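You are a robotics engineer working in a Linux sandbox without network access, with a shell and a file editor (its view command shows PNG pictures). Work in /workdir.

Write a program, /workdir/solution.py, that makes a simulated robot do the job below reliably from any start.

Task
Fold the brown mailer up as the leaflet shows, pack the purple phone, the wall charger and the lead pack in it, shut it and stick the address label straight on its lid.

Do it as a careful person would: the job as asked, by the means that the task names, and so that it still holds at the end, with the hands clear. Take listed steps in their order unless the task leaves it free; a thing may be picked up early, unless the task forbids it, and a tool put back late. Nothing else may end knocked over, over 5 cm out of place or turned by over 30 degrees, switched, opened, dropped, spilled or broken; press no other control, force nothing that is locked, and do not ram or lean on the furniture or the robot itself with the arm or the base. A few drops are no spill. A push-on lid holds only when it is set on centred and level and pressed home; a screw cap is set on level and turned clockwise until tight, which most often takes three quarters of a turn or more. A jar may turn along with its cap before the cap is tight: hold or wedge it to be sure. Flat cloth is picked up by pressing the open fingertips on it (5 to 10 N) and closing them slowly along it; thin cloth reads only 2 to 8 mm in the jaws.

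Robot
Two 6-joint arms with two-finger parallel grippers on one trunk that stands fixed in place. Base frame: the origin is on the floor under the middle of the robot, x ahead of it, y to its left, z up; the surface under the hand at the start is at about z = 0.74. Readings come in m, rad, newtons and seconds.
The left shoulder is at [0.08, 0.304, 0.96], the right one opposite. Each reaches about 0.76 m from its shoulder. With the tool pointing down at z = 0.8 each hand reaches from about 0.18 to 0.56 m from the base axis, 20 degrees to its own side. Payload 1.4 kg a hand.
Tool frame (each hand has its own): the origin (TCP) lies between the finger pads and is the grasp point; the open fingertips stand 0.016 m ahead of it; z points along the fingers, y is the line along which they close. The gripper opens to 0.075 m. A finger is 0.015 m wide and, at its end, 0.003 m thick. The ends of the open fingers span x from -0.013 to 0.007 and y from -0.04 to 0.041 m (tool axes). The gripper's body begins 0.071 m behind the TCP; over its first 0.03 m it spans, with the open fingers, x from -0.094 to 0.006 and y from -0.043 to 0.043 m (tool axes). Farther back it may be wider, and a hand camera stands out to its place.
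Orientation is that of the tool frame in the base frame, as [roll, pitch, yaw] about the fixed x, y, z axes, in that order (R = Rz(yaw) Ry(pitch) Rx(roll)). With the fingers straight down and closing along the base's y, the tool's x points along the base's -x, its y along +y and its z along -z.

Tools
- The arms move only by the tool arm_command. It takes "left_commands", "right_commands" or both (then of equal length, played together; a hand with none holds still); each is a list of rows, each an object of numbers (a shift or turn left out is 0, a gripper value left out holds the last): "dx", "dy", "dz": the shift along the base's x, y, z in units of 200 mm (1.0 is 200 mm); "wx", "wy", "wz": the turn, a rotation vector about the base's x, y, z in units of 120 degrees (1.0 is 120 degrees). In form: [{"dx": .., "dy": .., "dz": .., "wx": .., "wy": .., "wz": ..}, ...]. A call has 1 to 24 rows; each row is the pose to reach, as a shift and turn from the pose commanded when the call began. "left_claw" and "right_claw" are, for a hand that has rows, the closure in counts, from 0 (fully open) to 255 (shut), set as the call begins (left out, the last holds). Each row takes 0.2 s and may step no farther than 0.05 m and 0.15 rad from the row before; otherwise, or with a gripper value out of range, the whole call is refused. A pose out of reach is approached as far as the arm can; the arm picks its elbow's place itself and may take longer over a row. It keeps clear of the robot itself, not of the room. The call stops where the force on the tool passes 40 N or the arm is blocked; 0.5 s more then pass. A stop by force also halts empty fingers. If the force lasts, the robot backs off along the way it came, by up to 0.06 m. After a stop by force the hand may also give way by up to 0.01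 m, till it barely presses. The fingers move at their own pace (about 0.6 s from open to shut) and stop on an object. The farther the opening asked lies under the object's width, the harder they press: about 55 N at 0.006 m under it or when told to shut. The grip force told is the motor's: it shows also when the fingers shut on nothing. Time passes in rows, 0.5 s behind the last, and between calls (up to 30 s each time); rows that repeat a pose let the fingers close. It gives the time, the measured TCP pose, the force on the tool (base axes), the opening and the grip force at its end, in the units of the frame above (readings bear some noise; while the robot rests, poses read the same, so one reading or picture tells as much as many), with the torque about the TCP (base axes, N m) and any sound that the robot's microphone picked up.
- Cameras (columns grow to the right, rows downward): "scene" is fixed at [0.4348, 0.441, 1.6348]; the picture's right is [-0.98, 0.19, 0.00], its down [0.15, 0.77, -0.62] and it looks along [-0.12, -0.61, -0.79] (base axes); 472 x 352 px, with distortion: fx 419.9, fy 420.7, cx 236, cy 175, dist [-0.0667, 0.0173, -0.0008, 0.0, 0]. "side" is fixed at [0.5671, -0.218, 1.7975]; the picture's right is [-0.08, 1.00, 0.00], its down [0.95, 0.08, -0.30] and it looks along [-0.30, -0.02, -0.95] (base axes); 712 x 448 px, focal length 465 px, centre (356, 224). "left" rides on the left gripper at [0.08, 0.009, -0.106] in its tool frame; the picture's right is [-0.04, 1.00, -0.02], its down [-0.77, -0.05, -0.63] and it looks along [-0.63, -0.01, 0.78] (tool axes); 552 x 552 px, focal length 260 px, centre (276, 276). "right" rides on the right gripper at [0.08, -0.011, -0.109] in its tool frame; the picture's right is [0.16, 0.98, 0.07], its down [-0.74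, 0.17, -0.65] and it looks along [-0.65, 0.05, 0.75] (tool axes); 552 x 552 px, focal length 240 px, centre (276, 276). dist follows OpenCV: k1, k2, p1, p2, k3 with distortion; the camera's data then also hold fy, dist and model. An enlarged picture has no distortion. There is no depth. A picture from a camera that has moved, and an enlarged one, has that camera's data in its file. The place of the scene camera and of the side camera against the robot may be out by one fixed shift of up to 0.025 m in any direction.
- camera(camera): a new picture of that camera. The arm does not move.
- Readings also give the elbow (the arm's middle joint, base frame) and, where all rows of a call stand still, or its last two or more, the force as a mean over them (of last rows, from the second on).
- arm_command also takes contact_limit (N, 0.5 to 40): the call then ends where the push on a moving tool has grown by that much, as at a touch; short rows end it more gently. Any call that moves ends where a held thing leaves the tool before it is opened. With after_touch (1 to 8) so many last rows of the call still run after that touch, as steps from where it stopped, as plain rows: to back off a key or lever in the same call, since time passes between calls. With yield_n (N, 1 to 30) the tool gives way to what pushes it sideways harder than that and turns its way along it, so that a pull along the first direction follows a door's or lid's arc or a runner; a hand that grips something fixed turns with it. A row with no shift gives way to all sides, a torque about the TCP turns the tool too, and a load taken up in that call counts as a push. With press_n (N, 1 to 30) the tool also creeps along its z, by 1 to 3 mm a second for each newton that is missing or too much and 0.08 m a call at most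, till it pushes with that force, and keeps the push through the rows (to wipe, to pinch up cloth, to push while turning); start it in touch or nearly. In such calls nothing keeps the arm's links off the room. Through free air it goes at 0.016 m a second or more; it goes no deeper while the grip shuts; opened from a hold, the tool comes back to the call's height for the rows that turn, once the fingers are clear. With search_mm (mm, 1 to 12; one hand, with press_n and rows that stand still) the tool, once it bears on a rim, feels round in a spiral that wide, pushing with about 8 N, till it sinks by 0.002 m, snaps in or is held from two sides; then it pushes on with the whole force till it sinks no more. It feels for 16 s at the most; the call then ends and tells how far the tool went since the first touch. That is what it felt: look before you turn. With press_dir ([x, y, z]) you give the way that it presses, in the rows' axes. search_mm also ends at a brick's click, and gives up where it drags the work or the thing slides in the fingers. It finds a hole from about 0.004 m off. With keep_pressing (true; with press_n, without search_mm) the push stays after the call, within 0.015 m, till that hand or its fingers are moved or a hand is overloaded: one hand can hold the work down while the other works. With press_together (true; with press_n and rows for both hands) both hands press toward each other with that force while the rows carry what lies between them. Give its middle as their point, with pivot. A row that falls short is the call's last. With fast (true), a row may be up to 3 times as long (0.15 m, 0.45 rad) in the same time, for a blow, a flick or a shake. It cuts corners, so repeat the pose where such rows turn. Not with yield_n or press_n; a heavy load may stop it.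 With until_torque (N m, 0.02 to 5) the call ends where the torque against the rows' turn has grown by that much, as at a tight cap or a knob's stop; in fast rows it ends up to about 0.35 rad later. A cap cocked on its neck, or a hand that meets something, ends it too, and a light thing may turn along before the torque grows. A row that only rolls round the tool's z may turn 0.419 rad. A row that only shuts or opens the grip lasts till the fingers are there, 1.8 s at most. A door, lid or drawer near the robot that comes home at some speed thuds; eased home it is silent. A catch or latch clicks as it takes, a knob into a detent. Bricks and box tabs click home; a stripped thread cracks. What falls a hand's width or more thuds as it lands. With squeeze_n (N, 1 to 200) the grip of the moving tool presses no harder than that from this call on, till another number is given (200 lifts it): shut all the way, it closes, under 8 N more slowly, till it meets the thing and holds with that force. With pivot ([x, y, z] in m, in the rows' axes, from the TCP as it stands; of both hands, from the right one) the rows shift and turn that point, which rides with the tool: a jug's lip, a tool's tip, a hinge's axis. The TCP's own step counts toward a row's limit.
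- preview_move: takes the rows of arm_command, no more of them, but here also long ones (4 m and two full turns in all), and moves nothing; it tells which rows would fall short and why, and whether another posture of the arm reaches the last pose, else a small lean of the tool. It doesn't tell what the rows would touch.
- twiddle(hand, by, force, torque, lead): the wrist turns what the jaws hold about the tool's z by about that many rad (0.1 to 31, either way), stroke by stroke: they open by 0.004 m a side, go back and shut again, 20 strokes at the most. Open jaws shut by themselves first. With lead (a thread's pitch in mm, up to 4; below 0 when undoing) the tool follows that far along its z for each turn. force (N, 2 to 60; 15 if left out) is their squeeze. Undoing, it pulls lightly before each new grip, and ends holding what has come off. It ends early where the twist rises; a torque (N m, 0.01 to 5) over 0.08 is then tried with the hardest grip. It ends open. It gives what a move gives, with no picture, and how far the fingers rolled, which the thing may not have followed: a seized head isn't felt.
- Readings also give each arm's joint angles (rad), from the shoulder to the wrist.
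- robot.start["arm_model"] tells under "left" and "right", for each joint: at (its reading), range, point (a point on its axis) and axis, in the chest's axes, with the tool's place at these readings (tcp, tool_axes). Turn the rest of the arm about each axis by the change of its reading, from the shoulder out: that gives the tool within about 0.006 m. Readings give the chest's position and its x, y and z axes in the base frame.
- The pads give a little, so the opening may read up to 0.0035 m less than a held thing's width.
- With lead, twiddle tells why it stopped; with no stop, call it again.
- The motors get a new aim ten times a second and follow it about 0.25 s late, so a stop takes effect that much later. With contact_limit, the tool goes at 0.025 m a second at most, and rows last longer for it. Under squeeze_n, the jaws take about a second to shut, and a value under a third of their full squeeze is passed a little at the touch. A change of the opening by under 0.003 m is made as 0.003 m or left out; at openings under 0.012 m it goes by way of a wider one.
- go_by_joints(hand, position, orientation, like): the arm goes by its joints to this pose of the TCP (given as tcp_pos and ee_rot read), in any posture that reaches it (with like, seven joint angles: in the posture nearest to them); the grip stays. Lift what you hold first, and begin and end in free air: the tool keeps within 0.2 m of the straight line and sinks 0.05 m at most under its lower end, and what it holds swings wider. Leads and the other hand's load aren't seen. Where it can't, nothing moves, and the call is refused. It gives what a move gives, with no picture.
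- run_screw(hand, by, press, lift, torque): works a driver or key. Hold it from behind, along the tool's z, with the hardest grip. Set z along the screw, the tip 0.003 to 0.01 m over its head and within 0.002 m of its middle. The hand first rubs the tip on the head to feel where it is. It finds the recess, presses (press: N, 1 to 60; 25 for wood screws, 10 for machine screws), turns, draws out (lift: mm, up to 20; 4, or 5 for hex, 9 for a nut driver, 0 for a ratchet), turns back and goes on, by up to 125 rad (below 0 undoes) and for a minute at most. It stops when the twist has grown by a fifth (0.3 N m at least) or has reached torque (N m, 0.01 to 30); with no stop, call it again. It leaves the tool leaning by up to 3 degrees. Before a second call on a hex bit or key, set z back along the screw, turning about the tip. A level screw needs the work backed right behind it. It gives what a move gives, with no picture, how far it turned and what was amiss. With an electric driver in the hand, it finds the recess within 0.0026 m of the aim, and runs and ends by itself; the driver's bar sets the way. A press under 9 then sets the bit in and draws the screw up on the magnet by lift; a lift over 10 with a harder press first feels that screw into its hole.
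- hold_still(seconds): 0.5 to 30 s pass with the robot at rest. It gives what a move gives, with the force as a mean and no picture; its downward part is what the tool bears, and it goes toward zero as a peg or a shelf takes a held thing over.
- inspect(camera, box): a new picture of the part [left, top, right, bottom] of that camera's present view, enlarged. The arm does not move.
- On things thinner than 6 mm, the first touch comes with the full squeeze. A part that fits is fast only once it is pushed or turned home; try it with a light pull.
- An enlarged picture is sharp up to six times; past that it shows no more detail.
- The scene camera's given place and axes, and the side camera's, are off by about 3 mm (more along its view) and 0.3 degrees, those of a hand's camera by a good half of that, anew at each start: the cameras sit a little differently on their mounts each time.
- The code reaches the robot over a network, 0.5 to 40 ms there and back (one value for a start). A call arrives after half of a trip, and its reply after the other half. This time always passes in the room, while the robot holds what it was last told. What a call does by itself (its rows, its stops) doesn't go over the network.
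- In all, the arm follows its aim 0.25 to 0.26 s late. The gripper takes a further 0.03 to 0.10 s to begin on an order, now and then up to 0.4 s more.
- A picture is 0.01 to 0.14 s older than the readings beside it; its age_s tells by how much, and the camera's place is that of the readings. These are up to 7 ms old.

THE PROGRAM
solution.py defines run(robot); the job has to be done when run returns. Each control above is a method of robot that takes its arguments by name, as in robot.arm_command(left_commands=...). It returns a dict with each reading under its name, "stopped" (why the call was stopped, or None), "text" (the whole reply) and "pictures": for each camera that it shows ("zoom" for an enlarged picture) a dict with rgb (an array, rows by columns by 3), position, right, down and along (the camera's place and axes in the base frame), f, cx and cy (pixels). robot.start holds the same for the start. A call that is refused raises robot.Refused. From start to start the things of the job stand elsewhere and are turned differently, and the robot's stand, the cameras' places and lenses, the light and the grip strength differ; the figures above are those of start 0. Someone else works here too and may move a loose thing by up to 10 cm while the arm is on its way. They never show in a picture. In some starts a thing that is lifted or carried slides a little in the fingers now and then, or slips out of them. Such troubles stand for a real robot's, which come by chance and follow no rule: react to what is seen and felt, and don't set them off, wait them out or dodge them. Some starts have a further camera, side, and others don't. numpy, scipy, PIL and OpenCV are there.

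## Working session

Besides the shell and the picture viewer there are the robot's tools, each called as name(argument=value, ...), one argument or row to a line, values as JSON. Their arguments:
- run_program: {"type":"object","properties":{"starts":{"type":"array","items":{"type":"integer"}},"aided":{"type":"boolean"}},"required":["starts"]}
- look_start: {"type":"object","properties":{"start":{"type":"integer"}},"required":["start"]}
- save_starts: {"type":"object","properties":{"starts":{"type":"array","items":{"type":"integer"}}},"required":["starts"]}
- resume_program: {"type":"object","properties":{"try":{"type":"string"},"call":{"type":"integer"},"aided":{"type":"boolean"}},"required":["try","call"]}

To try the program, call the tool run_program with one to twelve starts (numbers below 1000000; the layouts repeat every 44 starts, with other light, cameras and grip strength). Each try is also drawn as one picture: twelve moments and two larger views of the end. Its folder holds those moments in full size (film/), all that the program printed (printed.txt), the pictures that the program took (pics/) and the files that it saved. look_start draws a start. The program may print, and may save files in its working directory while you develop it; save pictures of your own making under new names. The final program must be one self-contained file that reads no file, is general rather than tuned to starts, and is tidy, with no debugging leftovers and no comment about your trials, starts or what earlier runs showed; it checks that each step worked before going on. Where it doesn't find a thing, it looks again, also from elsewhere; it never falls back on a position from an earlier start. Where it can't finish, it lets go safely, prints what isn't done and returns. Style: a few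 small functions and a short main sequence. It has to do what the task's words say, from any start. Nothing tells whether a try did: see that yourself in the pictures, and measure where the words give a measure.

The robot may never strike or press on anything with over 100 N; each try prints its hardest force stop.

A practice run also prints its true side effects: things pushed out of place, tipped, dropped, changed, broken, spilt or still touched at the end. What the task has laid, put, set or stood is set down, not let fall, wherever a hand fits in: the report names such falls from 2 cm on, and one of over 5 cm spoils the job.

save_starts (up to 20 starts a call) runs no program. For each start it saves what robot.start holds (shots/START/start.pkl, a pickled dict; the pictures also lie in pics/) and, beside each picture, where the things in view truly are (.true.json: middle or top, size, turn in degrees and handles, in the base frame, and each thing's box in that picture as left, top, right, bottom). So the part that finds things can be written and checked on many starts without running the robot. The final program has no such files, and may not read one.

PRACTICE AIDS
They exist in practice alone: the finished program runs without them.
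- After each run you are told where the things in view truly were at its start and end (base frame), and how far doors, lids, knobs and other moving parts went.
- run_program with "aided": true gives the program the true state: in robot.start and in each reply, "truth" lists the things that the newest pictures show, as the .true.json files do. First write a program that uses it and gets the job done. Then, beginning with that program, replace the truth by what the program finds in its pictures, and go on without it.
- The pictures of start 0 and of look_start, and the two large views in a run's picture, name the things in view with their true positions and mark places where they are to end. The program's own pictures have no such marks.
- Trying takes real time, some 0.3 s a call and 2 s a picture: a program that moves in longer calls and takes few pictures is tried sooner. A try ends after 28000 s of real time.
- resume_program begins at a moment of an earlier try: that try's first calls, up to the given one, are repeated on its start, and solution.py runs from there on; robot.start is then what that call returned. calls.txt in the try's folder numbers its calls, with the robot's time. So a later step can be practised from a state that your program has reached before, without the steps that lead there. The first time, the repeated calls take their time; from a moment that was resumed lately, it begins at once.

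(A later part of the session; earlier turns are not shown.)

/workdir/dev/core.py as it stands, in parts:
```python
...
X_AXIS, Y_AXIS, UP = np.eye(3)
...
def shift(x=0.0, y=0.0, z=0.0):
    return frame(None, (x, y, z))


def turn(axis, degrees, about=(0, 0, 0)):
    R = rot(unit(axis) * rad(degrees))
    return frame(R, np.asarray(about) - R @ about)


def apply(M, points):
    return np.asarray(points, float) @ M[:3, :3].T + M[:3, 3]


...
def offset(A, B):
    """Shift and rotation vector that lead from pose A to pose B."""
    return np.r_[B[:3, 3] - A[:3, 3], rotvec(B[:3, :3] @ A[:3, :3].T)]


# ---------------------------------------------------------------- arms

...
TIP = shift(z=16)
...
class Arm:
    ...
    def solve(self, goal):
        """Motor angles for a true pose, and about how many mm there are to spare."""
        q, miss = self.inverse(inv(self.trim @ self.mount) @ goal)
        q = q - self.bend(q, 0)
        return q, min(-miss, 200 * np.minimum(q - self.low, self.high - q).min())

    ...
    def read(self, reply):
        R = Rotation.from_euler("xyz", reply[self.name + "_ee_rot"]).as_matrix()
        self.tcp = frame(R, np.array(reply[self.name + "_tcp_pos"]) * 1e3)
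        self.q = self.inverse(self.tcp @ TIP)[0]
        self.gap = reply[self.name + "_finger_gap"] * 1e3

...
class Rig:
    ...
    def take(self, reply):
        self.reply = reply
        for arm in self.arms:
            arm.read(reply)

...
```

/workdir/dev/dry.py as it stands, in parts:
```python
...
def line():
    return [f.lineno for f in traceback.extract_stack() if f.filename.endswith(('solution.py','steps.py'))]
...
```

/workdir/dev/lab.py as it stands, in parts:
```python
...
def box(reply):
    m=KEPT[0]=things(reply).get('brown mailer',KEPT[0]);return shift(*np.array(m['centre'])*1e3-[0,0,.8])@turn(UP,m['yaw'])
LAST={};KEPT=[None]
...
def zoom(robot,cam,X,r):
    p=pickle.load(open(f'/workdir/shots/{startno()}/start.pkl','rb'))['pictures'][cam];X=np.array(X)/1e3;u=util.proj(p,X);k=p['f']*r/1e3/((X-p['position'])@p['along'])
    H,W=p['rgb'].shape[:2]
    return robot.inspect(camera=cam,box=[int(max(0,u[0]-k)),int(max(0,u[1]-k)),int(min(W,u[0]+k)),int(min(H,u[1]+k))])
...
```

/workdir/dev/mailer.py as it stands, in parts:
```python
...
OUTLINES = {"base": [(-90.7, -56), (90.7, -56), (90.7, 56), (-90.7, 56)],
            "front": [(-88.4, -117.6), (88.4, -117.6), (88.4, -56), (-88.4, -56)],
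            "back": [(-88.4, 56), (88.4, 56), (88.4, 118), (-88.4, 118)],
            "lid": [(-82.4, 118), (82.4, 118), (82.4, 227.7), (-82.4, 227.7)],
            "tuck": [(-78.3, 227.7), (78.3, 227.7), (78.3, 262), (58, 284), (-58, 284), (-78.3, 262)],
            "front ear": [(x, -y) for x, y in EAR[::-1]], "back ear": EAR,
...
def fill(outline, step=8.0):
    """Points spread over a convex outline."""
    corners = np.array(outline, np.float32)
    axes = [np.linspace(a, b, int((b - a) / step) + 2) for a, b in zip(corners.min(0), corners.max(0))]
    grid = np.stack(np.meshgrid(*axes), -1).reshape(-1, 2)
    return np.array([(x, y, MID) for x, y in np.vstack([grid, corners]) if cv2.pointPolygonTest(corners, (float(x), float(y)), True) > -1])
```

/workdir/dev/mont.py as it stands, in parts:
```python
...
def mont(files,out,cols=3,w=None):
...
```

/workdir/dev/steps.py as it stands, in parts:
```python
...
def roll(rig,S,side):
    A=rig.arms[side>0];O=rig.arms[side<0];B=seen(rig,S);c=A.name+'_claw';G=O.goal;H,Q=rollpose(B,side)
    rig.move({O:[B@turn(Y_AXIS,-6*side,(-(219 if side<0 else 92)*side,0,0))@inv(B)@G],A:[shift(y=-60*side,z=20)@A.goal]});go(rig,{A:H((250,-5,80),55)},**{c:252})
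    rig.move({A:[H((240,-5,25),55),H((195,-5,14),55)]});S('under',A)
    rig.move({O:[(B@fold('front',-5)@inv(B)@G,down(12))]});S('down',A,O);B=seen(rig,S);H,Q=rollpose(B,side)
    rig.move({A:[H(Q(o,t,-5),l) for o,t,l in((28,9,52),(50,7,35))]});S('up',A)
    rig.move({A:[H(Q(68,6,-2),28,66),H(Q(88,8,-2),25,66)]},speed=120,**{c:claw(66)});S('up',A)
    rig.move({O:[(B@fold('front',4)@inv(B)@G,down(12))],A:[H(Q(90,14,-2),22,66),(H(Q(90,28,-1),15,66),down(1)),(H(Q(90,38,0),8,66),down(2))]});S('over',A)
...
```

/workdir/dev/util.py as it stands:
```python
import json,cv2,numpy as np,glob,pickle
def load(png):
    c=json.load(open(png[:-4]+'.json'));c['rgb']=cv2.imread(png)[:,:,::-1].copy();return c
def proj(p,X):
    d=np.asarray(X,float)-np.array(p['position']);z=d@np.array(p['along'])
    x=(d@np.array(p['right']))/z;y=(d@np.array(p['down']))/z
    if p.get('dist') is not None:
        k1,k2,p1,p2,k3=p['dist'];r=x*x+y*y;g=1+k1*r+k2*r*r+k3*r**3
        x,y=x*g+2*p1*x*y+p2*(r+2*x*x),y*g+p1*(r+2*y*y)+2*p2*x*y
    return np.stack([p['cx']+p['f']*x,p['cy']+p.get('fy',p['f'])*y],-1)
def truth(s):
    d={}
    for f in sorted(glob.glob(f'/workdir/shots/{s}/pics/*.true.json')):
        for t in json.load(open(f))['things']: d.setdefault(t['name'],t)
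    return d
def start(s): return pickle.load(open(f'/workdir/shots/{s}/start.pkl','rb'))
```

View /tmp/m.png

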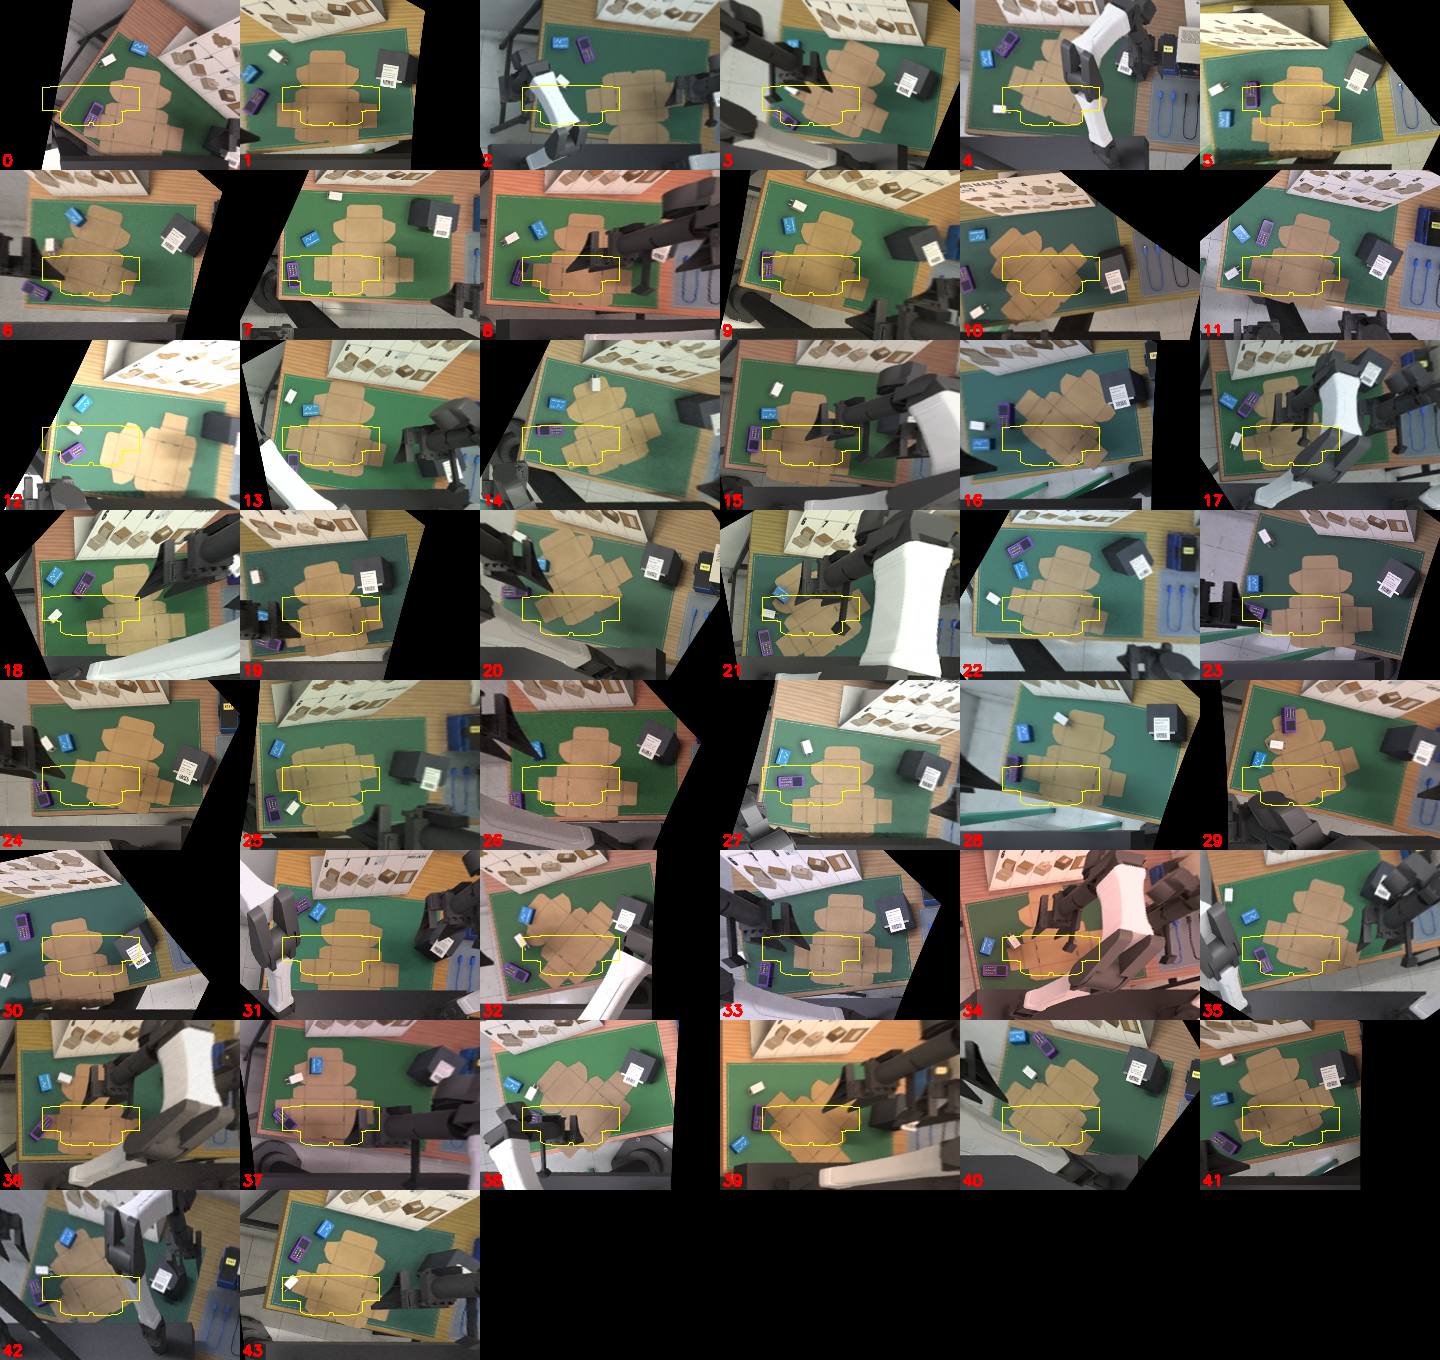

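```bash
cd /workdir && ./py <<'E'
import glob,json,cv2,collections,util,numpy as np
c=collections.Counter()
for f in glob.glob('runs/*/pics/*.png'):
    if '/000_' in f: continue
    c[f.split('_')[-1]]+=1
print(c)
print(sorted(glob.glob('runs/057_start4/pics/*')))
f=sorted(glob.glob('runs/057_start4/pics/*zoom*.json'))
for g in f[:2]:print(g,open(g).read()[:700])
print([ (n,t['size']) for n,t in util.truth(5).items() if 'mailer' not in n])
for s in range(0,60,4):
    st=util.start(s);print(s,np.round(st['left_tcp_pos'],2),np.round(st['right_tcp_pos'],2),{k:(p['rgb'].shape[1::-1],round(p['f']),p.get('dist') is not None) for k,p in st['pictures'].items()},np.round(st['pictures']['scene']['position'],2))
E
```

```text
Counter({'zoom.png': 161, 'right.png': 154, 'left.png': 99, 'scene.png': 2})
['runs/057_start4/pics/152_zoom.json', 'runs/057_start4/pics/152_zoom.png', 'runs/057_start4/pics/153_zoom.json', 'runs/057_start4/pics/153_zoom.png', 'runs/057_start4/pics/170_right.json', 'runs/057_start4/pics/170_right.png', 'runs/057_start4/pics/175_zoom.json', 'runs/057_start4/pics/175_zoom.png', 'runs/057_start4/pics/176_zoom.json', 'runs/057_start4/pics/176_zoom.png', 'runs/057_start4/pics/177_zoom.json', 'runs/057_start4/pics/177_zoom.png']
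runs/057_start4/pics/152_zoom.json {"position": [0.6133, 0.0272, 1.8785], "right": [0.0348, 0.9994, 0.0], "down": [0.9829, -0.0342, -0.1807], "along": [-0.1806, 0.0063, -0.9835], "f": 8439.6, "cx": 284.0, "cy": -8.0, "age_s": 0.043}
runs/057_start4/pics/153_zoom.json {"position": [0.6133, 0.0272, 1.8785], "right": [0.0348, 0.9994, 0.0], "down": [0.9829, -0.0342, -0.1807], "along": [-0.1806, 0.0063, -0.9835], "f": 8439.6, "cx": 276.0, "cy": -56.0, "age_s": 0.049}
[('purple phone', [0.048, 0.112, 0.015]), ('wall charger', [0.074, 0.034, 0.016]), ('lead pack', [0.07, 0.048, 0.016]), ('address label', [0.06, 0.085, 0.0])]
0 [0.31 0.37 0.95] [ 0.26 -0.29  0.97] {'scene': ((472, 352), 420, True), 'right': ((552, 552), 240, False), 'left': ((552, 552), 260, False), 'side': ((712, 448), 465, False)} [0.43 0.44 1.63]
4 [0.3  0.55 0.96] [ 0.35 -0.49  0.96] {'scene': ((472, 352), 456, True), 'right': ((552, 552), 264, False), 'left': ((552, 552), 257, False), 'side': ((712, 448), 528, False)} [-0.43 -0.83  2.15]
8 [0.32 0.28 0.95] [ 0.32 -0.08  0.96] {'scene': ((472, 352), 447, True), 'right': ((552, 552), 223, False), 'left': ((552, 552), 232, False), 'side': ((712, 448), 578, False)} [0.13 1.04 1.54]
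12 [0.31 0.38 0.96] [ 0.29 -0.27  0.96] {'scene': ((472, 352), 410, True), 'right': ((552, 552), 235, False), 'left': ((552, 552), 231, False), 'side': ((712, 448), 498, False)} [0.67 0.6  1.43]
16 [0.35 0.18 0.95] [ 0.32 -0.08  0.95] {'scene': ((472, 352), 402, True), 'right': ((552, 552), 254, False), 'left': ((552, 552), 244, False), 'side': ((712, 448), 615, False)} [ 0.44 -0.78  1.31]
20 [0.35 0.19 0.95] [ 0.3  -0.14  0.99] {'scene': ((472, 352), 434, True), 'right': ((552, 552), 222, False), 'left': ((552, 552), 223, False), 'side': ((712, 448), 526, False)} [-0.11 -0.89  1.6 ]
24 [0.28 0.45 0.98] [ 0.3  -0.15  1.01] {'scene': ((472, 352), 438, True), 'right': ((552, 552), 231, False), 'left': ((552, 552), 240, False), 'side': ((712, 448), 608, False)} [ 0.16 -0.75  1.46]
28 [0.32 0.11 0.96] [ 0.29 -0.17  1.  ] {'scene': ((472, 352), 414, True), 'right': ((552, 552), 256, False), 'left': ((552, 552), 210, False), 'side': ((712, 448), 480, False)} [ 0.21 -0.88  1.37]
32 [0.35 0.19 0.95] [ 0.36 -0.47  0.95] {'scene': ((472, 352), 424, True), 'right': ((552, 552), 211, False), 'left': ((552, 552), 227, False), 'side': ((712, 448), 615, False)} [ 0.41 -0.62  1.58]
36 [0.32 0.23 0.98] [ 0.32 -0.1   0.95] {'scene': ((472, 352), 416, True), 'right': ((552, 552), 211, False), 'left': ((552, 552), 232, False), 'side': ((712, 448), 530, False)} [-0.02  0.78  1.7 ]
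40 [0.32 0.52 0.96] [ 0.25 -0.11  1.02] {'scene': ((472, 352), 447, True), 'right': ((552, 552), 251, False), 'left': ((552, 552), 235, False), 'side': ((712, 448), 517, False)} [-0.16 -0.9   1.55]
44 [0.31 0.37 0.96] [ 0.26 -0.29  1.  ] {'scene': ((472, 352), 461, True), 'right': ((552, 552), 237, False), 'left': ((552, 552), 257, False), 'side': ((712, 448), 615, False)} [0.86 0.32 1.5 ]
48 [0.3  0.55 0.95] [ 0.32 -0.09  0.95] {'scene': ((472, 352), 381, True), 'right': ((552, 552), 255, False), 'left': ((552, 552), 253, False), 'side': ((712, 448), 604, False)} [0.26 0.6  1.64]
52 [0.32 0.23 0.95] [ 0.27 -0.04  0.95] {'scene': ((472, 352), 434, True), 'right': ((552, 552), 244, False), 'left': ((552, 552), 235, False), 'side': ((712, 448), 423, False)} [0.07 0.91 1.68]
56 [0.31 0.38 0.96] [ 0.34 -0.39  0.96] {'scene': ((472, 352), 375, True), 'right': ((552, 552), 265, False), 'left': ((552, 552), 214, False), 'side': ((712, 448), 482, False)} [0.72 0.36 1.63]
```

```bash
cd /workdir && ./py <<'E'
import glob,json,cv2,util,numpy as np,mont
print(sum('side' in util.start(s)['pictures'] for s in range(60)))
print([np.round(util.start(s)['pictures']['side']['position'],2).tolist() for s in range(0,60,3) if 'side' in util.start(s)['pictures']])
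fs=[f for f in sorted(glob.glob('runs/0[4-7]*/pics/*.png')) if '/000_' not in f and 'zoom' not in f]
print(len(fs))
z=[f for f in sorted(glob.glob('runs/0[3-7]*/pics/*zoom.png')) if json.load(open(f[:-4]+'.json'))['f']<4500]
print(len(z),{cv2.imread(f).shape for f in z})
mont.mont(fs[::max(1,len(fs)//6)][:6]+z[::max(1,len(z)//6)][:6],'/tmp/m.png',4,380)
E
```

```text
60
[[0.57, -0.22, 1.8], [0.19, -0.1, 1.82], [-0.01, -0.19, 2.09], [-0.0, -0.2, 2.06], [0.18, -0.03, 1.82], [0.21, -0.05, 1.73], [0.07, -0.11, 1.75], [0.14, -0.04, 1.77], [-0.06, 0.12, 2.13], [0.15, -0.23, 1.8], [0.23, 0.09, 1.75], [0.05, -0.02, 1.72], [0.24, -0.08, 1.75], [0.24, -0.16, 1.76], [0.18, -0.07, 1.81], [0.15, 0.12, 1.73], [0.13, -0.04, 1.77], [0.33, 0.31, 1.76], [0.22, 0.16, 1.77], [0.06, -0.18, 2.12]]
20
16 {(351, 472, 3), (448, 712, 3)}
```

View /tmp/m.png

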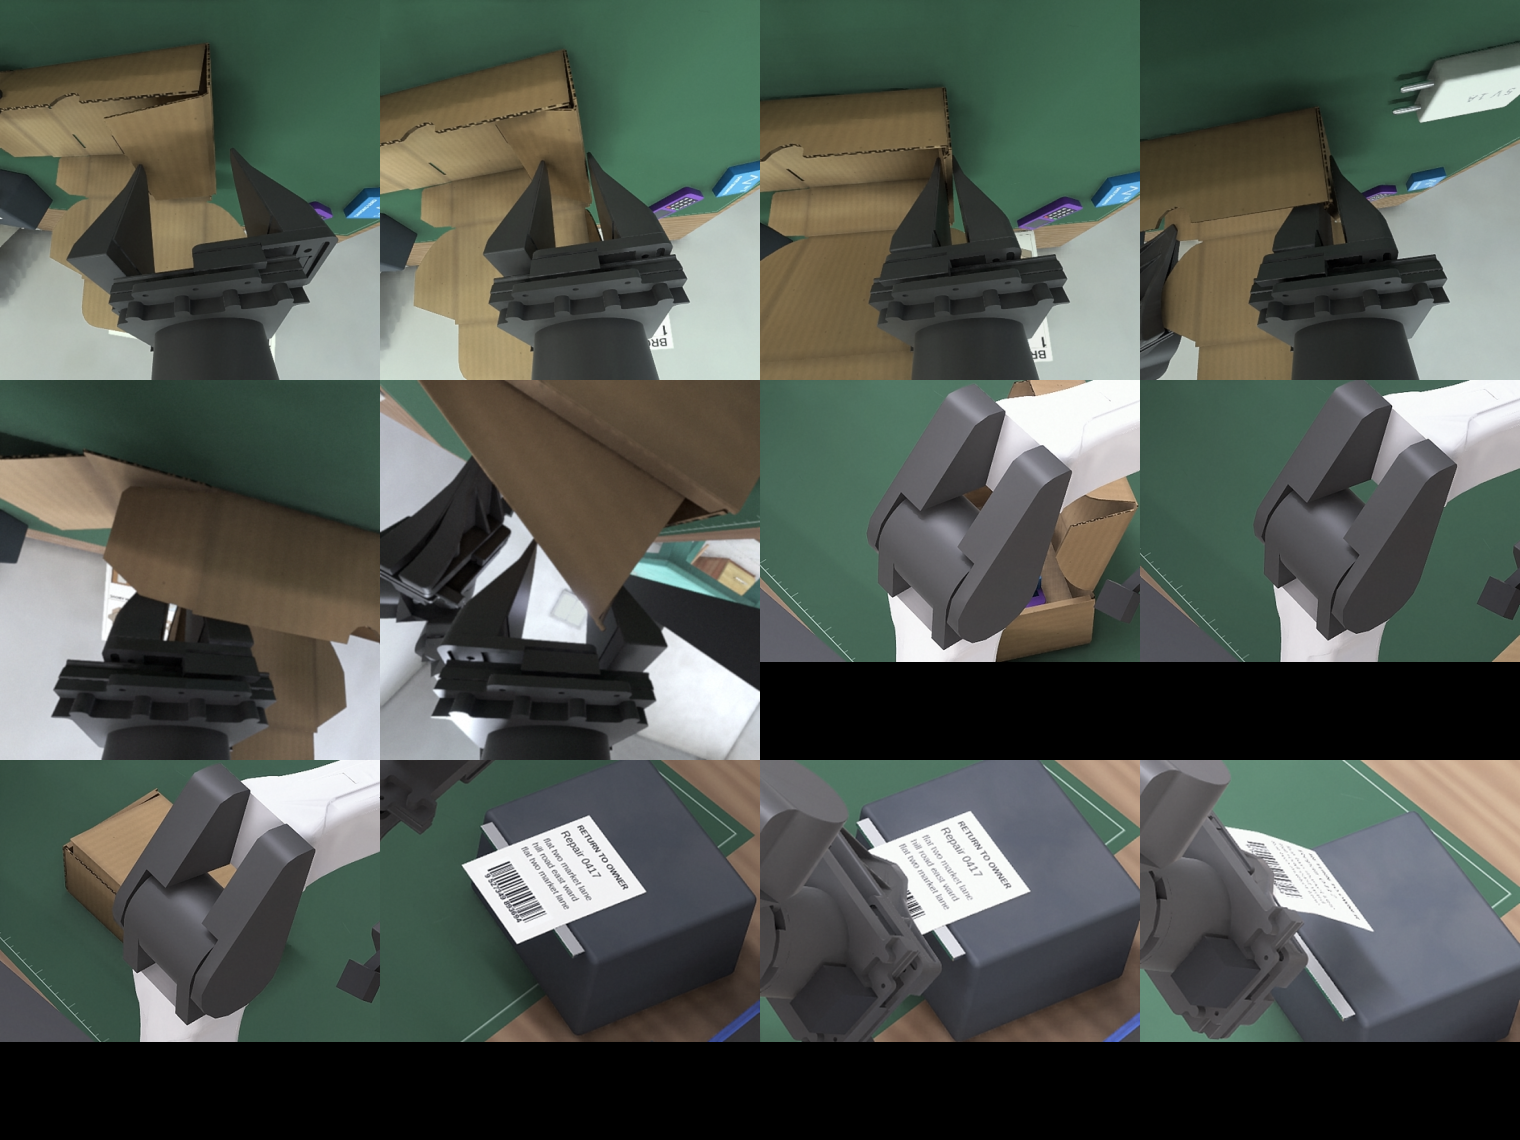

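```bash
cd /workdir
./py <<'E'
import util,numpy as np,cv2,json
from core import *
import mailer
im=np.full((900,1400,3),255,np.uint8)
def px(a,b,k=0):return int(350+a*200+k*700),int(450-b*300)
for k in(0,1):
  for t in np.arange(-1.5,1.6,.5):
    cv2.line(im,px(t,-1.5,k),px(t,1.5,k),(200,200,200));cv2.line(im,px(-1.7,t,k),px(1.7,t,k),(200,200,200));cv2.putText(im,f'{t}',px(t,-1.4,k),0,.4,(0,0,0));cv2.putText(im,f'{t}',px(-1.7,t,k),0,.4,(0,0,0))
for s in range(60):
    st=util.start(s);T=util.truth(s)
    for cam,p in st['pictures'].items():
        vis={t['name'] for t in json.load(open(f'shots/{s}/pics/000_{cam}.true.json'))['things']}
        def col(X):
            u=util.proj(p,X/1e3).round().astype(int);H,W=p['rgb'].shape[:2];ok=(u[:,0]>=0)&(u[:,0]<W)&(u[:,1]>=0)&(u[:,1]<H);return p['rgb'][u[ok,1],u[ok,0]].astype(float)
        def fr(t):return shift(*np.array(t['centre'])*1e3)@turn(UP,t['yaw'])
        out={}
        B=fr(T['brown mailer'])
        out['card']=col(apply(B,np.vstack([mailer.fill(mailer.OUTLINES[k]) for k in('base','lid','back')])))
        out['mat']=col(apply(B,[(u*k,v,0) for k in(1,-1) for u in(150,160,170) for v in range(70,260,10)]))
        for n in('purple phone','lead pack','wall charger','address label'):
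            if n in vis:
                w,h,z=np.array(T[n]['size'])*1e3;out[n]=col(apply(fr(T[n]),[(a*w*k,b*h,z/2) for k in(1,-1) for a in([.42] if 'pho' in n else [.1,.25]) for b in np.linspace(-.35,.35,9)]))
        ch={n:np.median(np.log((c[:,[0,2]]+8)/(c[:,[1]]+8)),0) for n,c in out.items() if len(c)>8}
        for n,c in ch.items():
            k={'card':(0,120,200),'mat':(0,160,0),'purple phone':(200,0,160),'lead pack':(255,120,0),'wall charger':(0,0,0),'address label':(120,120,120)}[n]
            cv2.circle(im,px(*c),3,k,-1)
            if 'card' in ch and ch['card'][0]-ch['card'][1]>.3:cv2.circle(im,px(*(c-ch['card']),1),3,k,-1)
cv2.imwrite('/tmp/m.png',im[60:780])
E
```

```text
(no output)
```

View /tmp/m.png

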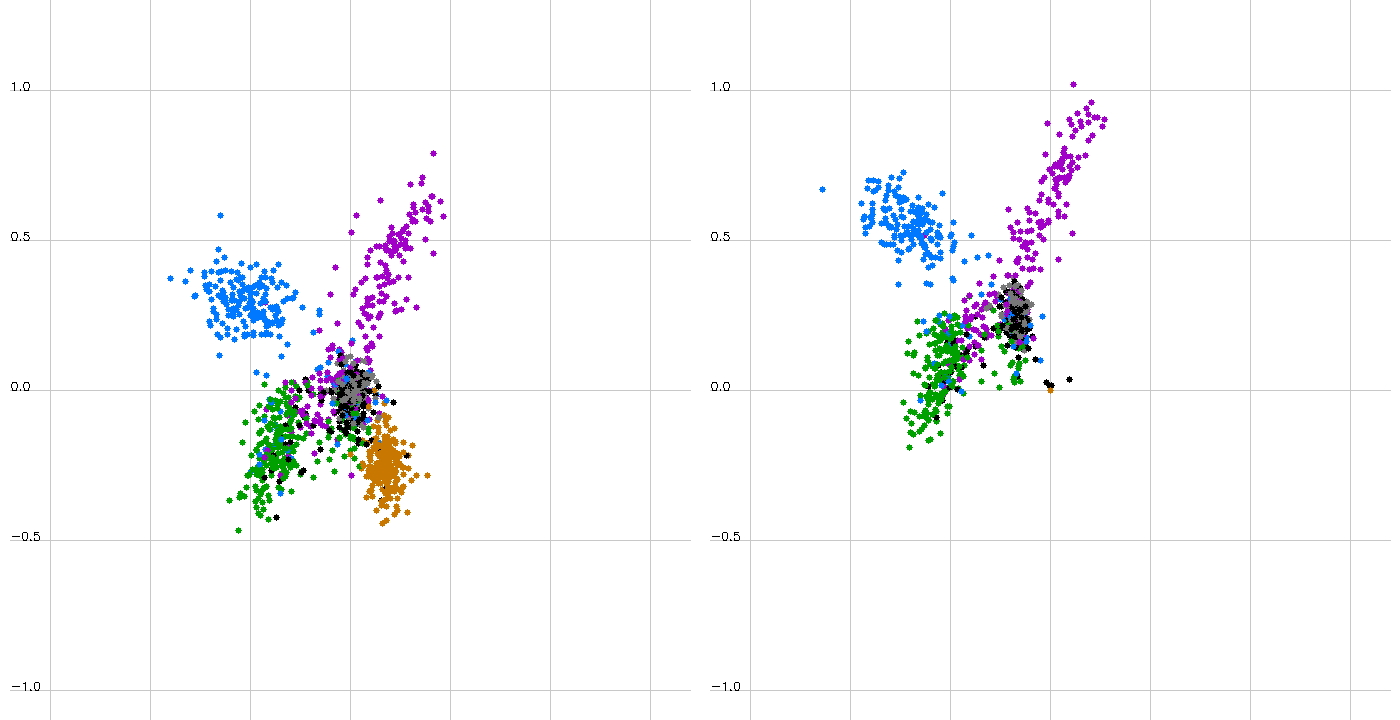

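```bash
mkdir -p /workdir/src && cd /workdir && cat > src/1_geometry.py <<'E'
"""Folds the mailer, packs the three things, shuts the lid and sticks the label on.

Lengths are in mm, forces in N, joint angles in rad and all other angles in degrees.
"""
import re
from itertools import product

import cv2
import numpy as np
from scipy.optimize import least_squares
from scipy.spatial import cKDTree
from scipy.spatial.transform import Rotation


class Trouble(Exception):
    """A step did not work."""


# ---------------------------------------------------------------- geometry

X_AXIS, Y_AXIS, UP = np.eye(3)
inv = np.linalg.inv
norm = np.linalg.norm
rad = np.radians


def sin(degrees):
    return np.sin(rad(degrees))


def cos(degrees):
    return np.cos(rad(degrees))


def unit(v):
    return np.asarray(v, float) / norm(v, axis=-1, keepdims=True)


def dot(a, b):
    return (a * b).sum(-1)


def rot(v):
    return cv2.Rodrigues(np.asarray(v, float))[0]


def rotvec(R):
    return Rotation.from_matrix(R).as_rotvec()


def frame(R, p=(0, 0, 0)):
    M = np.eye(4)
    M[:3, :3], M[:3, 3] = R, p
    return M


def shift(x=0.0, y=0.0, z=0.0):
    return frame(np.eye(3), (x, y, z))


def turn(axis, degrees, about=(0, 0, 0)):
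    R = rot(unit(axis) * rad(degrees))
    return frame(R, np.asarray(about) - R @ about)


def nudge(v):
    """The pose made of a shift and a rotation vector."""
    return frame(rot(v[3:]), v[:3])


def offset(A, B):
    """Shift and rotation vector that lead from pose A to pose B."""
    return np.r_[B[:3, 3] - A[:3, 3], rotvec(B[:3, :3] @ A[:3, :3].T)]


def apart(A, B, lever=150):
    """How far two poses differ, with their turn counted at the end of a lever."""
    return norm(offset(A, B) * np.repeat([1, lever], 3))


def between(A, B, t):
    step = offset(A, B) * t
    return frame(rot(step[3:]) @ A[:3, :3], A[:3, 3] + step[:3])


def apply(M, points):
    return np.asarray(points, float) @ M[:3, :3].T + M[:3, 3]


def yaw(M):
    return np.degrees(np.arctan2(M[1, 0], M[0, 0]))


def grid(*axes):
    return np.stack(np.meshgrid(*axes, indexing="ij"), -1)


def sample(image, pixels):
    """An image's values at (column, row) positions; zero outside it."""
    flat = np.float32(pixels).reshape(len(pixels), -1, 2)
    return cv2.remap(image, flat, None, cv2.INTER_LINEAR).reshape(pixels.shape[:-1] + image.shape[2:])


E
cat > src/3_cameras.py <<'E'
# ---------------------------------------------------------------- cameras

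# Colours as log(red / green) + i log(blue / green): hue, its tolerance and the least saturation.
HUES = {"card": (-56, 30, 0.14), "mat": (-150, 35, 0.14), "phone": (63, 25, 0.25), "lead pack": (148, 22, 0.3)}
CARD_TONES = np.array([0.17, 0, -0.25])


class View:
    """A picture, with its camera's true pose and what the arms hide of it."""

    def __init__(self, picture, pose, tint, balls):
        self.pose, self.focal = pose, picture["f"]
        self.eye = pose[:3, 3]
        self.centre = np.array([picture["cx"], picture["cy"]]) - 0.5
        self.rgb = cv2.GaussianBlur(np.float32(picture["rgb"]), (0, 0), 0.7) + 8
        self.tones = np.log(self.rgb) - np.float32(tint)
        self.card = self.shows("card")
        rows, columns = self.card.shape
        pixels = grid(np.arange(0, rows + 4, 4), np.arange(0, columns + 4, 4))[..., ::-1]
        rays = unit(np.insert(pixels - self.centre, 2, self.focal, -1))
        self.sight = np.full(rays.shape[:2], 1e4, np.float32)
        for centre, radius in zip(apply(inv(pose), balls[0]), balls[1] + 3):
            if norm(centre) > radius + 8:
                covered = rays @ centre > np.sqrt(centre @ centre - radius ** 2)
                self.sight[covered] = np.minimum(self.sight[covered], norm(centre) - radius)
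        self.sight = cv2.erode(self.sight, np.ones((3, 3)), borderValue=0)

    def shows(self, kind):
        """For each pixel, how well it has this colour (0 to 1)."""
        red, green, blue = np.moveaxis(self.tones, -1, 0)
        chroma = red - green + 1j * (blue - green)
        if kind == "white":
            return np.clip(np.minimum((0.2 - np.abs(chroma)) * 12, (blue + 0.05) * 6), 0, 1)
        hue, tolerance, saturation = HUES[kind]
        error = np.abs(np.angle(chroma * np.exp(-1j * rad(hue)), deg=True))
        return np.float32(np.clip(0.5 + np.minimum((tolerance - error) / 16, (np.abs(chroma) - saturation) * 12), 0, 1))

    def project(self, points):
        local = (points - self.eye) @ self.pose[:3, :3]
        return self.centre + self.focal * local[..., :2] / np.maximum(local[..., 2:], 1)

    def sees(self, points):
        return sample(self.sight, self.project(points) / 4) > norm(points - self.eye, axis=-1)

    def card_edges(self, points, along, across, bare, radius):
        """Looks across expected edges of card for real ones: how far off they are, and how clear.

        bare tells for each whether no other card should lie behind it.
        """
        ticks = np.arange(-14, 15)
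        steps = np.maximum(radius / 11, 0.8 * norm(points - self.eye, axis=1) / self.focal)[:, None]
        spots = points[:, None] + (ticks * steps)[..., None] * across[:, None]
        lanes = [self.project(spots + k * along[:, None]) for k in (-1.2, 0, 1.2)]
        rgb, card = (np.mean([sample(image, lane) for lane in lanes], 0) for image in (self.rgb, self.card))
        slope = norm(rgb[:, 3:-1] - rgb[:, 1:-3], axis=2)
        before, peak, after = slope[:, :-2], slope[:, 1:-1], slope[:, 2:]
        misses = (ticks[3:-3] + 0.5 * (after - before) / np.maximum(2 * peak - before - after, 1e-3)) * steps
        clear = np.clip(peak / norm(rgb[:, 3:-3] + 10, axis=2) * 12 - 0.4, 0, 1) * (peak >= np.maximum(before, after))
        free = self.sees(spots)
        clear *= card[:, :-6] * (1 - card[:, 6:] * bare[:, None]) * free[:, :-6] * free[:, 6:]
        clear *= np.clip(1 - (misses / np.maximum(radius, 2 * steps)) ** 2 / 1.5, 0, 1)
        best = np.arange(len(points)), clear.argmax(1)
        return misses[best], clear[best]


class Cameras:
    """Takes pictures and puts right what the cameras' data are out by."""

    def __init__(self, rig):
        self.rig = rig
        self.first = rig.robot.start["pictures"]
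        self.carriers = {arm.name: arm for arm in rig.arms}
        self.fixed = [name for name in self.first if name not in self.carriers]
        self.tints = {name: np.zeros(3) for name in self.first}
        self.fixes = {name: np.eye(4) for name in self.first}
        self.seats = {}
        for name, picture in self.first.items():
            axes = Rotation.from_matrix(np.transpose([picture[k] for k in ("right", "down", "along")]))
            self.seats[name] = frame(axes.as_matrix(), np.array(picture["position"]) * 1e3)
            if name in self.carriers:
                self.seats[name] = inv(self.carriers[name].tcp @ TIP) @ self.seats[name]

    def pose(self, name):
        carrier = self.carriers[name].pose if name in self.carriers else np.eye(4)
        return carrier @ self.seats[name] @ self.fixes[name]

    def look(self, name, points=None):
        """A new view, enlarged on the given points."""
        first = self.first[name]
        size = np.array(first["rgb"].shape[1::-1])
        low, high = 0 * size, size
        if points is not None:
            local = apply(inv(self.pose(name)), points)
            pixels = (first["cx"], first["cy"]) + first["f"] * local[:, :2] / np.maximum(local[:, 2:], 1)
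            low = np.clip(pixels.min(0) - 16, 0, size - 40)
            high = np.clip(pixels.max(0) + 16, low + 40, size)
        reply = self.rig.robot.inspect(camera=name, box=[int(v) for v in (*low, *high)])
        self.rig.take(reply)
        balls = [np.concatenate(parts) for parts in zip(*(arm.balls(arm.q, arm.gap) for arm in self.rig.arms))]
        return View(reply["pictures"]["zoom"], self.pose(name), self.tints[name], balls)


E
cat > src/4_mailer.py <<'E'
# ---------------------------------------------------------------- the mailer
# Its own axes: x to the right, y toward the lid, z up from the table. The flat blank's right
# half is described (side 1); the left half (side -1) is its mirror image.

MID = 0.8
HINGES = {"front": ("base", -X_AXIS, (0, -56)), "back": ("base", X_AXIS, (0, 56)),
          "lid": ("back", X_AXIS, (0, 118)), "tuck": ("lid", X_AXIS, (0, 227.7)),
          "front ear": ("front", -Y_AXIS, (88.4, 0)), "back ear": ("back", -Y_AXIS, (88.4, 0)),
          "wing": ("lid", -Y_AXIS, (82.4, 0)), "outer": ("base", -Y_AXIS, (90.7, 0)),
          "top": ("outer", -Y_AXIS, (152.8, 0)), "inner": ("top", -Y_AXIS, (157.5, 0))}
EAR = [(88.4, 58), (136, 58), (140, 62), (140, 100.3), (115, 114.5), (88.4, 116)]
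OUTLINES = {"base": [(90.7, -56), (90.7, 56)],
            "front": [(2, -106.7), (5.3, -108), (9.3, -112), (11, -117.6), (88.4, -117.6), (88.4, -56)],
            "back": [(88.4, 56), (88.4, 118)],
            "lid": [(82.4, 118), (82.4, 227.7)],
            "tuck": [(78.3, 227.7), (78.3, 262), (76.7, 270.4), (71.9, 277.6), (64.7, 282.3), (56.3, 284)],
            "front ear": [(x, -y) for x, y in EAR[::-1]],
            "back ear": EAR,
            "wing": [(82.4, 120.4), (91, 121.3), (98.5, 124.2), (108.7, 131.2), (119.6, 142.3), (128, 153),
                     (136, 165.8), (136, 203.4), (82.4, 222.6)],
            "outer": [(90.7, -56.8), (152.8, -56.8), (152.8, 56.8), (90.7, 56.8)],
            "top": [(152.8, -53.7), (157.5, -53.5), (157.5, 53.5), (152.8, 53.7)],
            "inner": [(157.5, -53.5), (217.4, -50.5), (217.4, -41), (219.4, -38.5), (219.4, -21), (217.4, -18.5),
                      (217.4, 18.5), (219.4, 21), (219.4, 38.5), (217.4, 41), (217.4, 50.5), (157.5, 53.5)]}
SPINE = ("base", "front", "back", "lid", "tuck")
PARTS = [(panel, side) for panel in OUTLINES for side in ((1,) if panel in SPINE else (1, -1))]
CORNER = np.array([-225, -125])


def part(panel, side=1):
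    return PARTS.index((panel, 1 if panel in SPINE else side))


def lineage(panel):
    """The hinges from the base out to a panel."""
    return [] if panel == "base" else lineage(HINGES[panel][0]) + [panel]


def fold(panel, *degrees):
    """Where a panel's flat coordinates go, given the angles of its lineage."""
    if panel == "base":
        return np.eye(4)
    parent, axis, point = HINGES[panel]
    return fold(parent, *degrees[:-1]) @ turn(axis, degrees[-1], (*point, MID))


class Panel:
    """One panel's shape: as a picture, as points spread over it, and as points along its rim."""

    def __init__(self, name):
        corners = np.array(OUTLINES[name])
        if name in SPINE:
            corners = np.vstack([corners, corners[::-1] * (-1, 1)])
        self.mask = cv2.fillPoly(np.zeros((840, 900), np.uint8), [np.int32(2 * (corners - CORNER) + 0.5)], 1)
        corners = np.insert(corners, 2, MID, 1)
        rim = [(a + (b - a) * (i + 0.5) / count, unit(b - a)) for a, b in zip(corners, np.roll(corners, -1, 0))
               for count in [int(norm(b - a) / 5)] for i in range(count)]
        self.rim, self.along = np.moveaxis(np.array(rim), 1, 0)
        inside = grid(np.arange(-220, 220, 8), np.arange(-120, 290, 8), [MID]).reshape(-1, 3)
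        self.points = np.vstack([corners, self.rim, inside[self.covers(inside)]])

    def covers(self, points):
        return sample(self.mask, 2 * (points[:, :2] - CORNER)) > 0


PANELS = {name: Panel(name) for name in OUTLINES}


class Mailer:
    """Where the mailer is believed to be and how it is folded."""

    def __init__(self, pose, angles=None):
        self.pose = pose
        self.angles = np.zeros(len(PARTS)) if angles is None else angles.copy()

    def angle(self, panel, side=1):
        return self.angles[part(panel, side)]

    def frame(self, panel, side=1):
        return self.pose @ np.diag([side, 1, 1, 1]) @ fold(panel, *(self.angle(p, side) for p in lineage(panel)))

    def points(self):
        return np.vstack([apply(self.frame(*p), PANELS[p[0]].points) for p in PARTS])

    def hinge(self, panel, side):
        """A hinge's axis and a point on it."""
        parent, axis, point = HINGES[panel]
        M = self.frame(parent, side)
        return side * M[:3, :3] @ axis, apply(M, (*point, MID))

    def rim(self, panel, side):
        """Points on a panel's rim, each with the directions along it and out from it, and the face's normal."""
        M, shape = self.frame(panel, side), PANELS[panel]
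        directions = (shape.along, np.cross(shape.along, UP), np.tile(UP, (len(shape.rim), 1)))
        return np.stack([apply(M, shape.rim), *(d @ M[:3, :3].T for d in directions)], 1)

    def trace(self, eye, points, parts):
        """For rays through points: how far before the point they first meet card, and its normal."""
        lead, normals = np.full(len(points), -np.inf), np.zeros((len(points), 3))
        for panel, side in parts:
            M = self.frame(panel, side)
            origin, rays = apply(inv(M), eye), (points - eye) @ M[:3, :3]
            share = (MID - origin[2]) / (rays[:, 2] + 1e-9)
            here = (1 - share) * norm(rays, axis=1)
            first = (share > 0) & (here > lead) & PANELS[panel].covers(origin + share[:, None] * rays)
            lead[first], normals[first] = here[first], M[:3, 2]
        return lead, normals

    def edges(self, view, rim, radius, parts=PARTS):
        """Which rim points should show as edges, their way across the view, their miss, and how clear they are."""
        points, along, out, normal = np.moveaxis(rim, 1, 0)
        rays = unit(points - view.eye)
        across = unit(np.cross(along, rays))
        across *= np.sign(dot(across, out))[:, None]
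        behind, facing = self.trace(view.eye, points + 3 * across, parts)
        bare = np.isinf(behind)
        shown = view.sees(points) & (self.trace(view.eye, points, parts)[0] < 3) & (np.abs(dot(rays, normal)) > 0.1)
        shown &= (np.abs(dot(rays, along)) < 0.95) & ((behind < -8) | (np.abs(dot(facing, normal)) < 0.8))
        shown &= bare | (radius < 7)
        if not shown.any():
            return shown, across[shown], np.zeros(0), np.zeros(0)
        points = points + MID * np.abs(dot(across, normal))[:, None] * across
        return shown, across[shown], *view.card_edges(points[shown], along[shown], across[shown], bare[shown], radius)

    def scan(self, views, panel, side, span):
        """Sets one hinge to the angle, within a span, at which the panel's rim shows best."""
        axis, point = self.hinge(panel, side)
        rim, changes = self.rim(panel, side), np.arange(-span, span + 1, 2.5)
        rim[:, 0] -= point
        rims = np.vstack([rim @ rot(axis * rad(change)).T for change in changes])
        rims[:, 0] += point
        others = [p for p in PARTS if panel not in lineage(p[0]) or part(panel, p[1]) != part(panel, side)]
        votes = np.zeros(len(rims))
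        for view in views:
            shown, _, _, clear = self.edges(view, rims, 2.5, others)
            votes[shown] += clear - 0.25
        votes = votes.reshape(len(changes), -1).sum(1) - np.sqrt(np.abs(changes))
        self.angles[part(panel, side)] += changes[votes.argmax()]

    def fit(self, views, radii, leeway, give):
        """Draws pose and hinges onto the edges in the views; returns how many edge points agree, and what share.

        leeway and give tell how far the pose and the hinges may be from what was believed.
        """
        spread = np.r_[leeway[:3], rad(leeway[3:]), [rad(give)] * (len(PARTS) - 1), [1.0] * 3 * len(views)]
        moved = np.zeros(len(spread))
        for radius in radii:
            rims = [self.rim(*p) for p in PARTS]
            carried = np.repeat([[h in [part(name, side) for name in lineage(panel)] for h in range(1, len(PARTS))]
                                 for panel, side in PARTS], [len(rim) for rim in rims], 0)
            axes, pivots = np.moveaxis(np.array([self.hinge(*p) for p in PARTS[1:]]), 1, 0)
            rim, found = np.vstack(rims), []
            for view, own in zip(views, np.eye(len(views))):
                shown, across, miss, clear = self.edges(view, rim, radius)
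                points = rim[shown, 0]
                hinges = dot(np.cross(axes, points[:, None] - pivots), across[:, None]) * carried[shown]
                found.append(np.c_[across, np.cross(points - self.pose[:3, 3], across), hinges,
                                   np.kron(own, across), miss, clear])
            found = np.vstack(found)
            slopes, miss, clear = found[:, :-2] * spread, found[:, -2], found[:, -1]
            step = np.zeros(len(spread))
            for scale in radius * np.array([1, 0.5, 0.3, 0.2, 0.2]):
                weighted = slopes.T * clear / (scale ** 2 + (slopes @ step - miss) ** 2) / 6
                step = np.linalg.solve(weighted @ slopes + np.eye(len(step)), weighted @ miss - moved)
            agree = (clear > 0.3) & (np.abs(slopes @ step - miss) < 1.2)
            count = 5 + len(PARTS)
            moved[:count] += step[:count]
            step *= spread
            self.pose = frame(rot(step[3:6]) @ self.pose[:3, :3], self.pose[:3, 3] + step[:3])
            self.angles[1:] += np.degrees(step[6:count])
        return agree.sum(), agree.sum() / max(len(agree), 1)


E
python3 - <<'E'
s=open('/workdir/dev/core.py').read()
i=s.index('# ---------------------------------------------------------------- arms')
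open('/workdir/src/2_arms.py','w').write(s[i:]+'\n\n')
E
cat > build <<'E'
#!/bin/bash
cat /workdir/src/[0-9]*.py > /workdir/dev/sol.py
E
chmod +x build; ./build; ./py <<'E'
import pickle
d=pickle.load(open('runs/007_start4/log.pkl','rb'));print(type(d),len(d));e=d[3];print([type(x) for x in e] if not isinstance(e,dict) else e.keys())
for x in e:
    if isinstance(x,dict):print(x.keys())
import util;p=util.start(4)['pictures']['left'];print({k:v for k,v in p.items() if k!='rgb'}, util.start(4)['left_ee_rot'],util.start(4)['left_tcp_pos'])
E
```

```text
<class 'tuple'> 2Traceback (most recent call last):
  File "<stdin>", line 2, in <module>
IndexError: tuple index out of range
```

```bash
cd /workdir && ./py <<'E'
import pickle,numpy as np
d=pickle.load(open('runs/007_start4/log.pkl','rb'));print([type(x) for x in d],len(d[1]));e=d[1][3]
print([type(x) for x in e] if not isinstance(e,dict) else e.keys())
for x in e:
    if isinstance(x,dict):print(x.keys())
import util;p=util.start(4)['pictures']['left'];print({k:v for k,v in p.items() if k!='rgb'}, util.start(4)['left_ee_rot'],util.start(4)['left_tcp_pos'])
E
```

```text
[<class 'dict'>, <class 'list'>] 44
[<class 'str'>, <class 'dict'>, <class 'dict'>, <class 'numpy.ndarray'>]
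dict_keys(['stopped', 'text', 't', 'left_tcp_pos', 'left_ee_rot', 'left_contact_force', 'left_mean force', 'left_moment', 'left_finger_gap', 'left_grasp_force', 'left_joint angles', 'left_elbow', 'right_tcp_pos', 'right_ee_rot', 'right_contact_force', 'right_mean force', 'right_moment', 'right_finger_gap', 'right_grasp_force', 'right_joint angles', 'right_elbow', "left joints allow a turn about the tool's z of", 'chest position', 'chest axes', 'pictures'])
dict_keys(['position', 'right', 'down', 'along', 'f', 'cx', 'cy', 'age_s', 'rgb'])
{'position': array([0.2265, 0.557 , 1.0633]), 'right': array([0.1532, 0.9858, 0.0683]), 'down': array([ 0.7448, -0.1606,  0.6477]), 'along': array([ 0.6496, -0.0483, -0.7588]), 'f': 256.8, 'cx': 276.0, 'cy': 276.0, 'age_s': 0.022} [3.129, 0.003, -3.131] [0.301, 0.5502, 0.9565]
```

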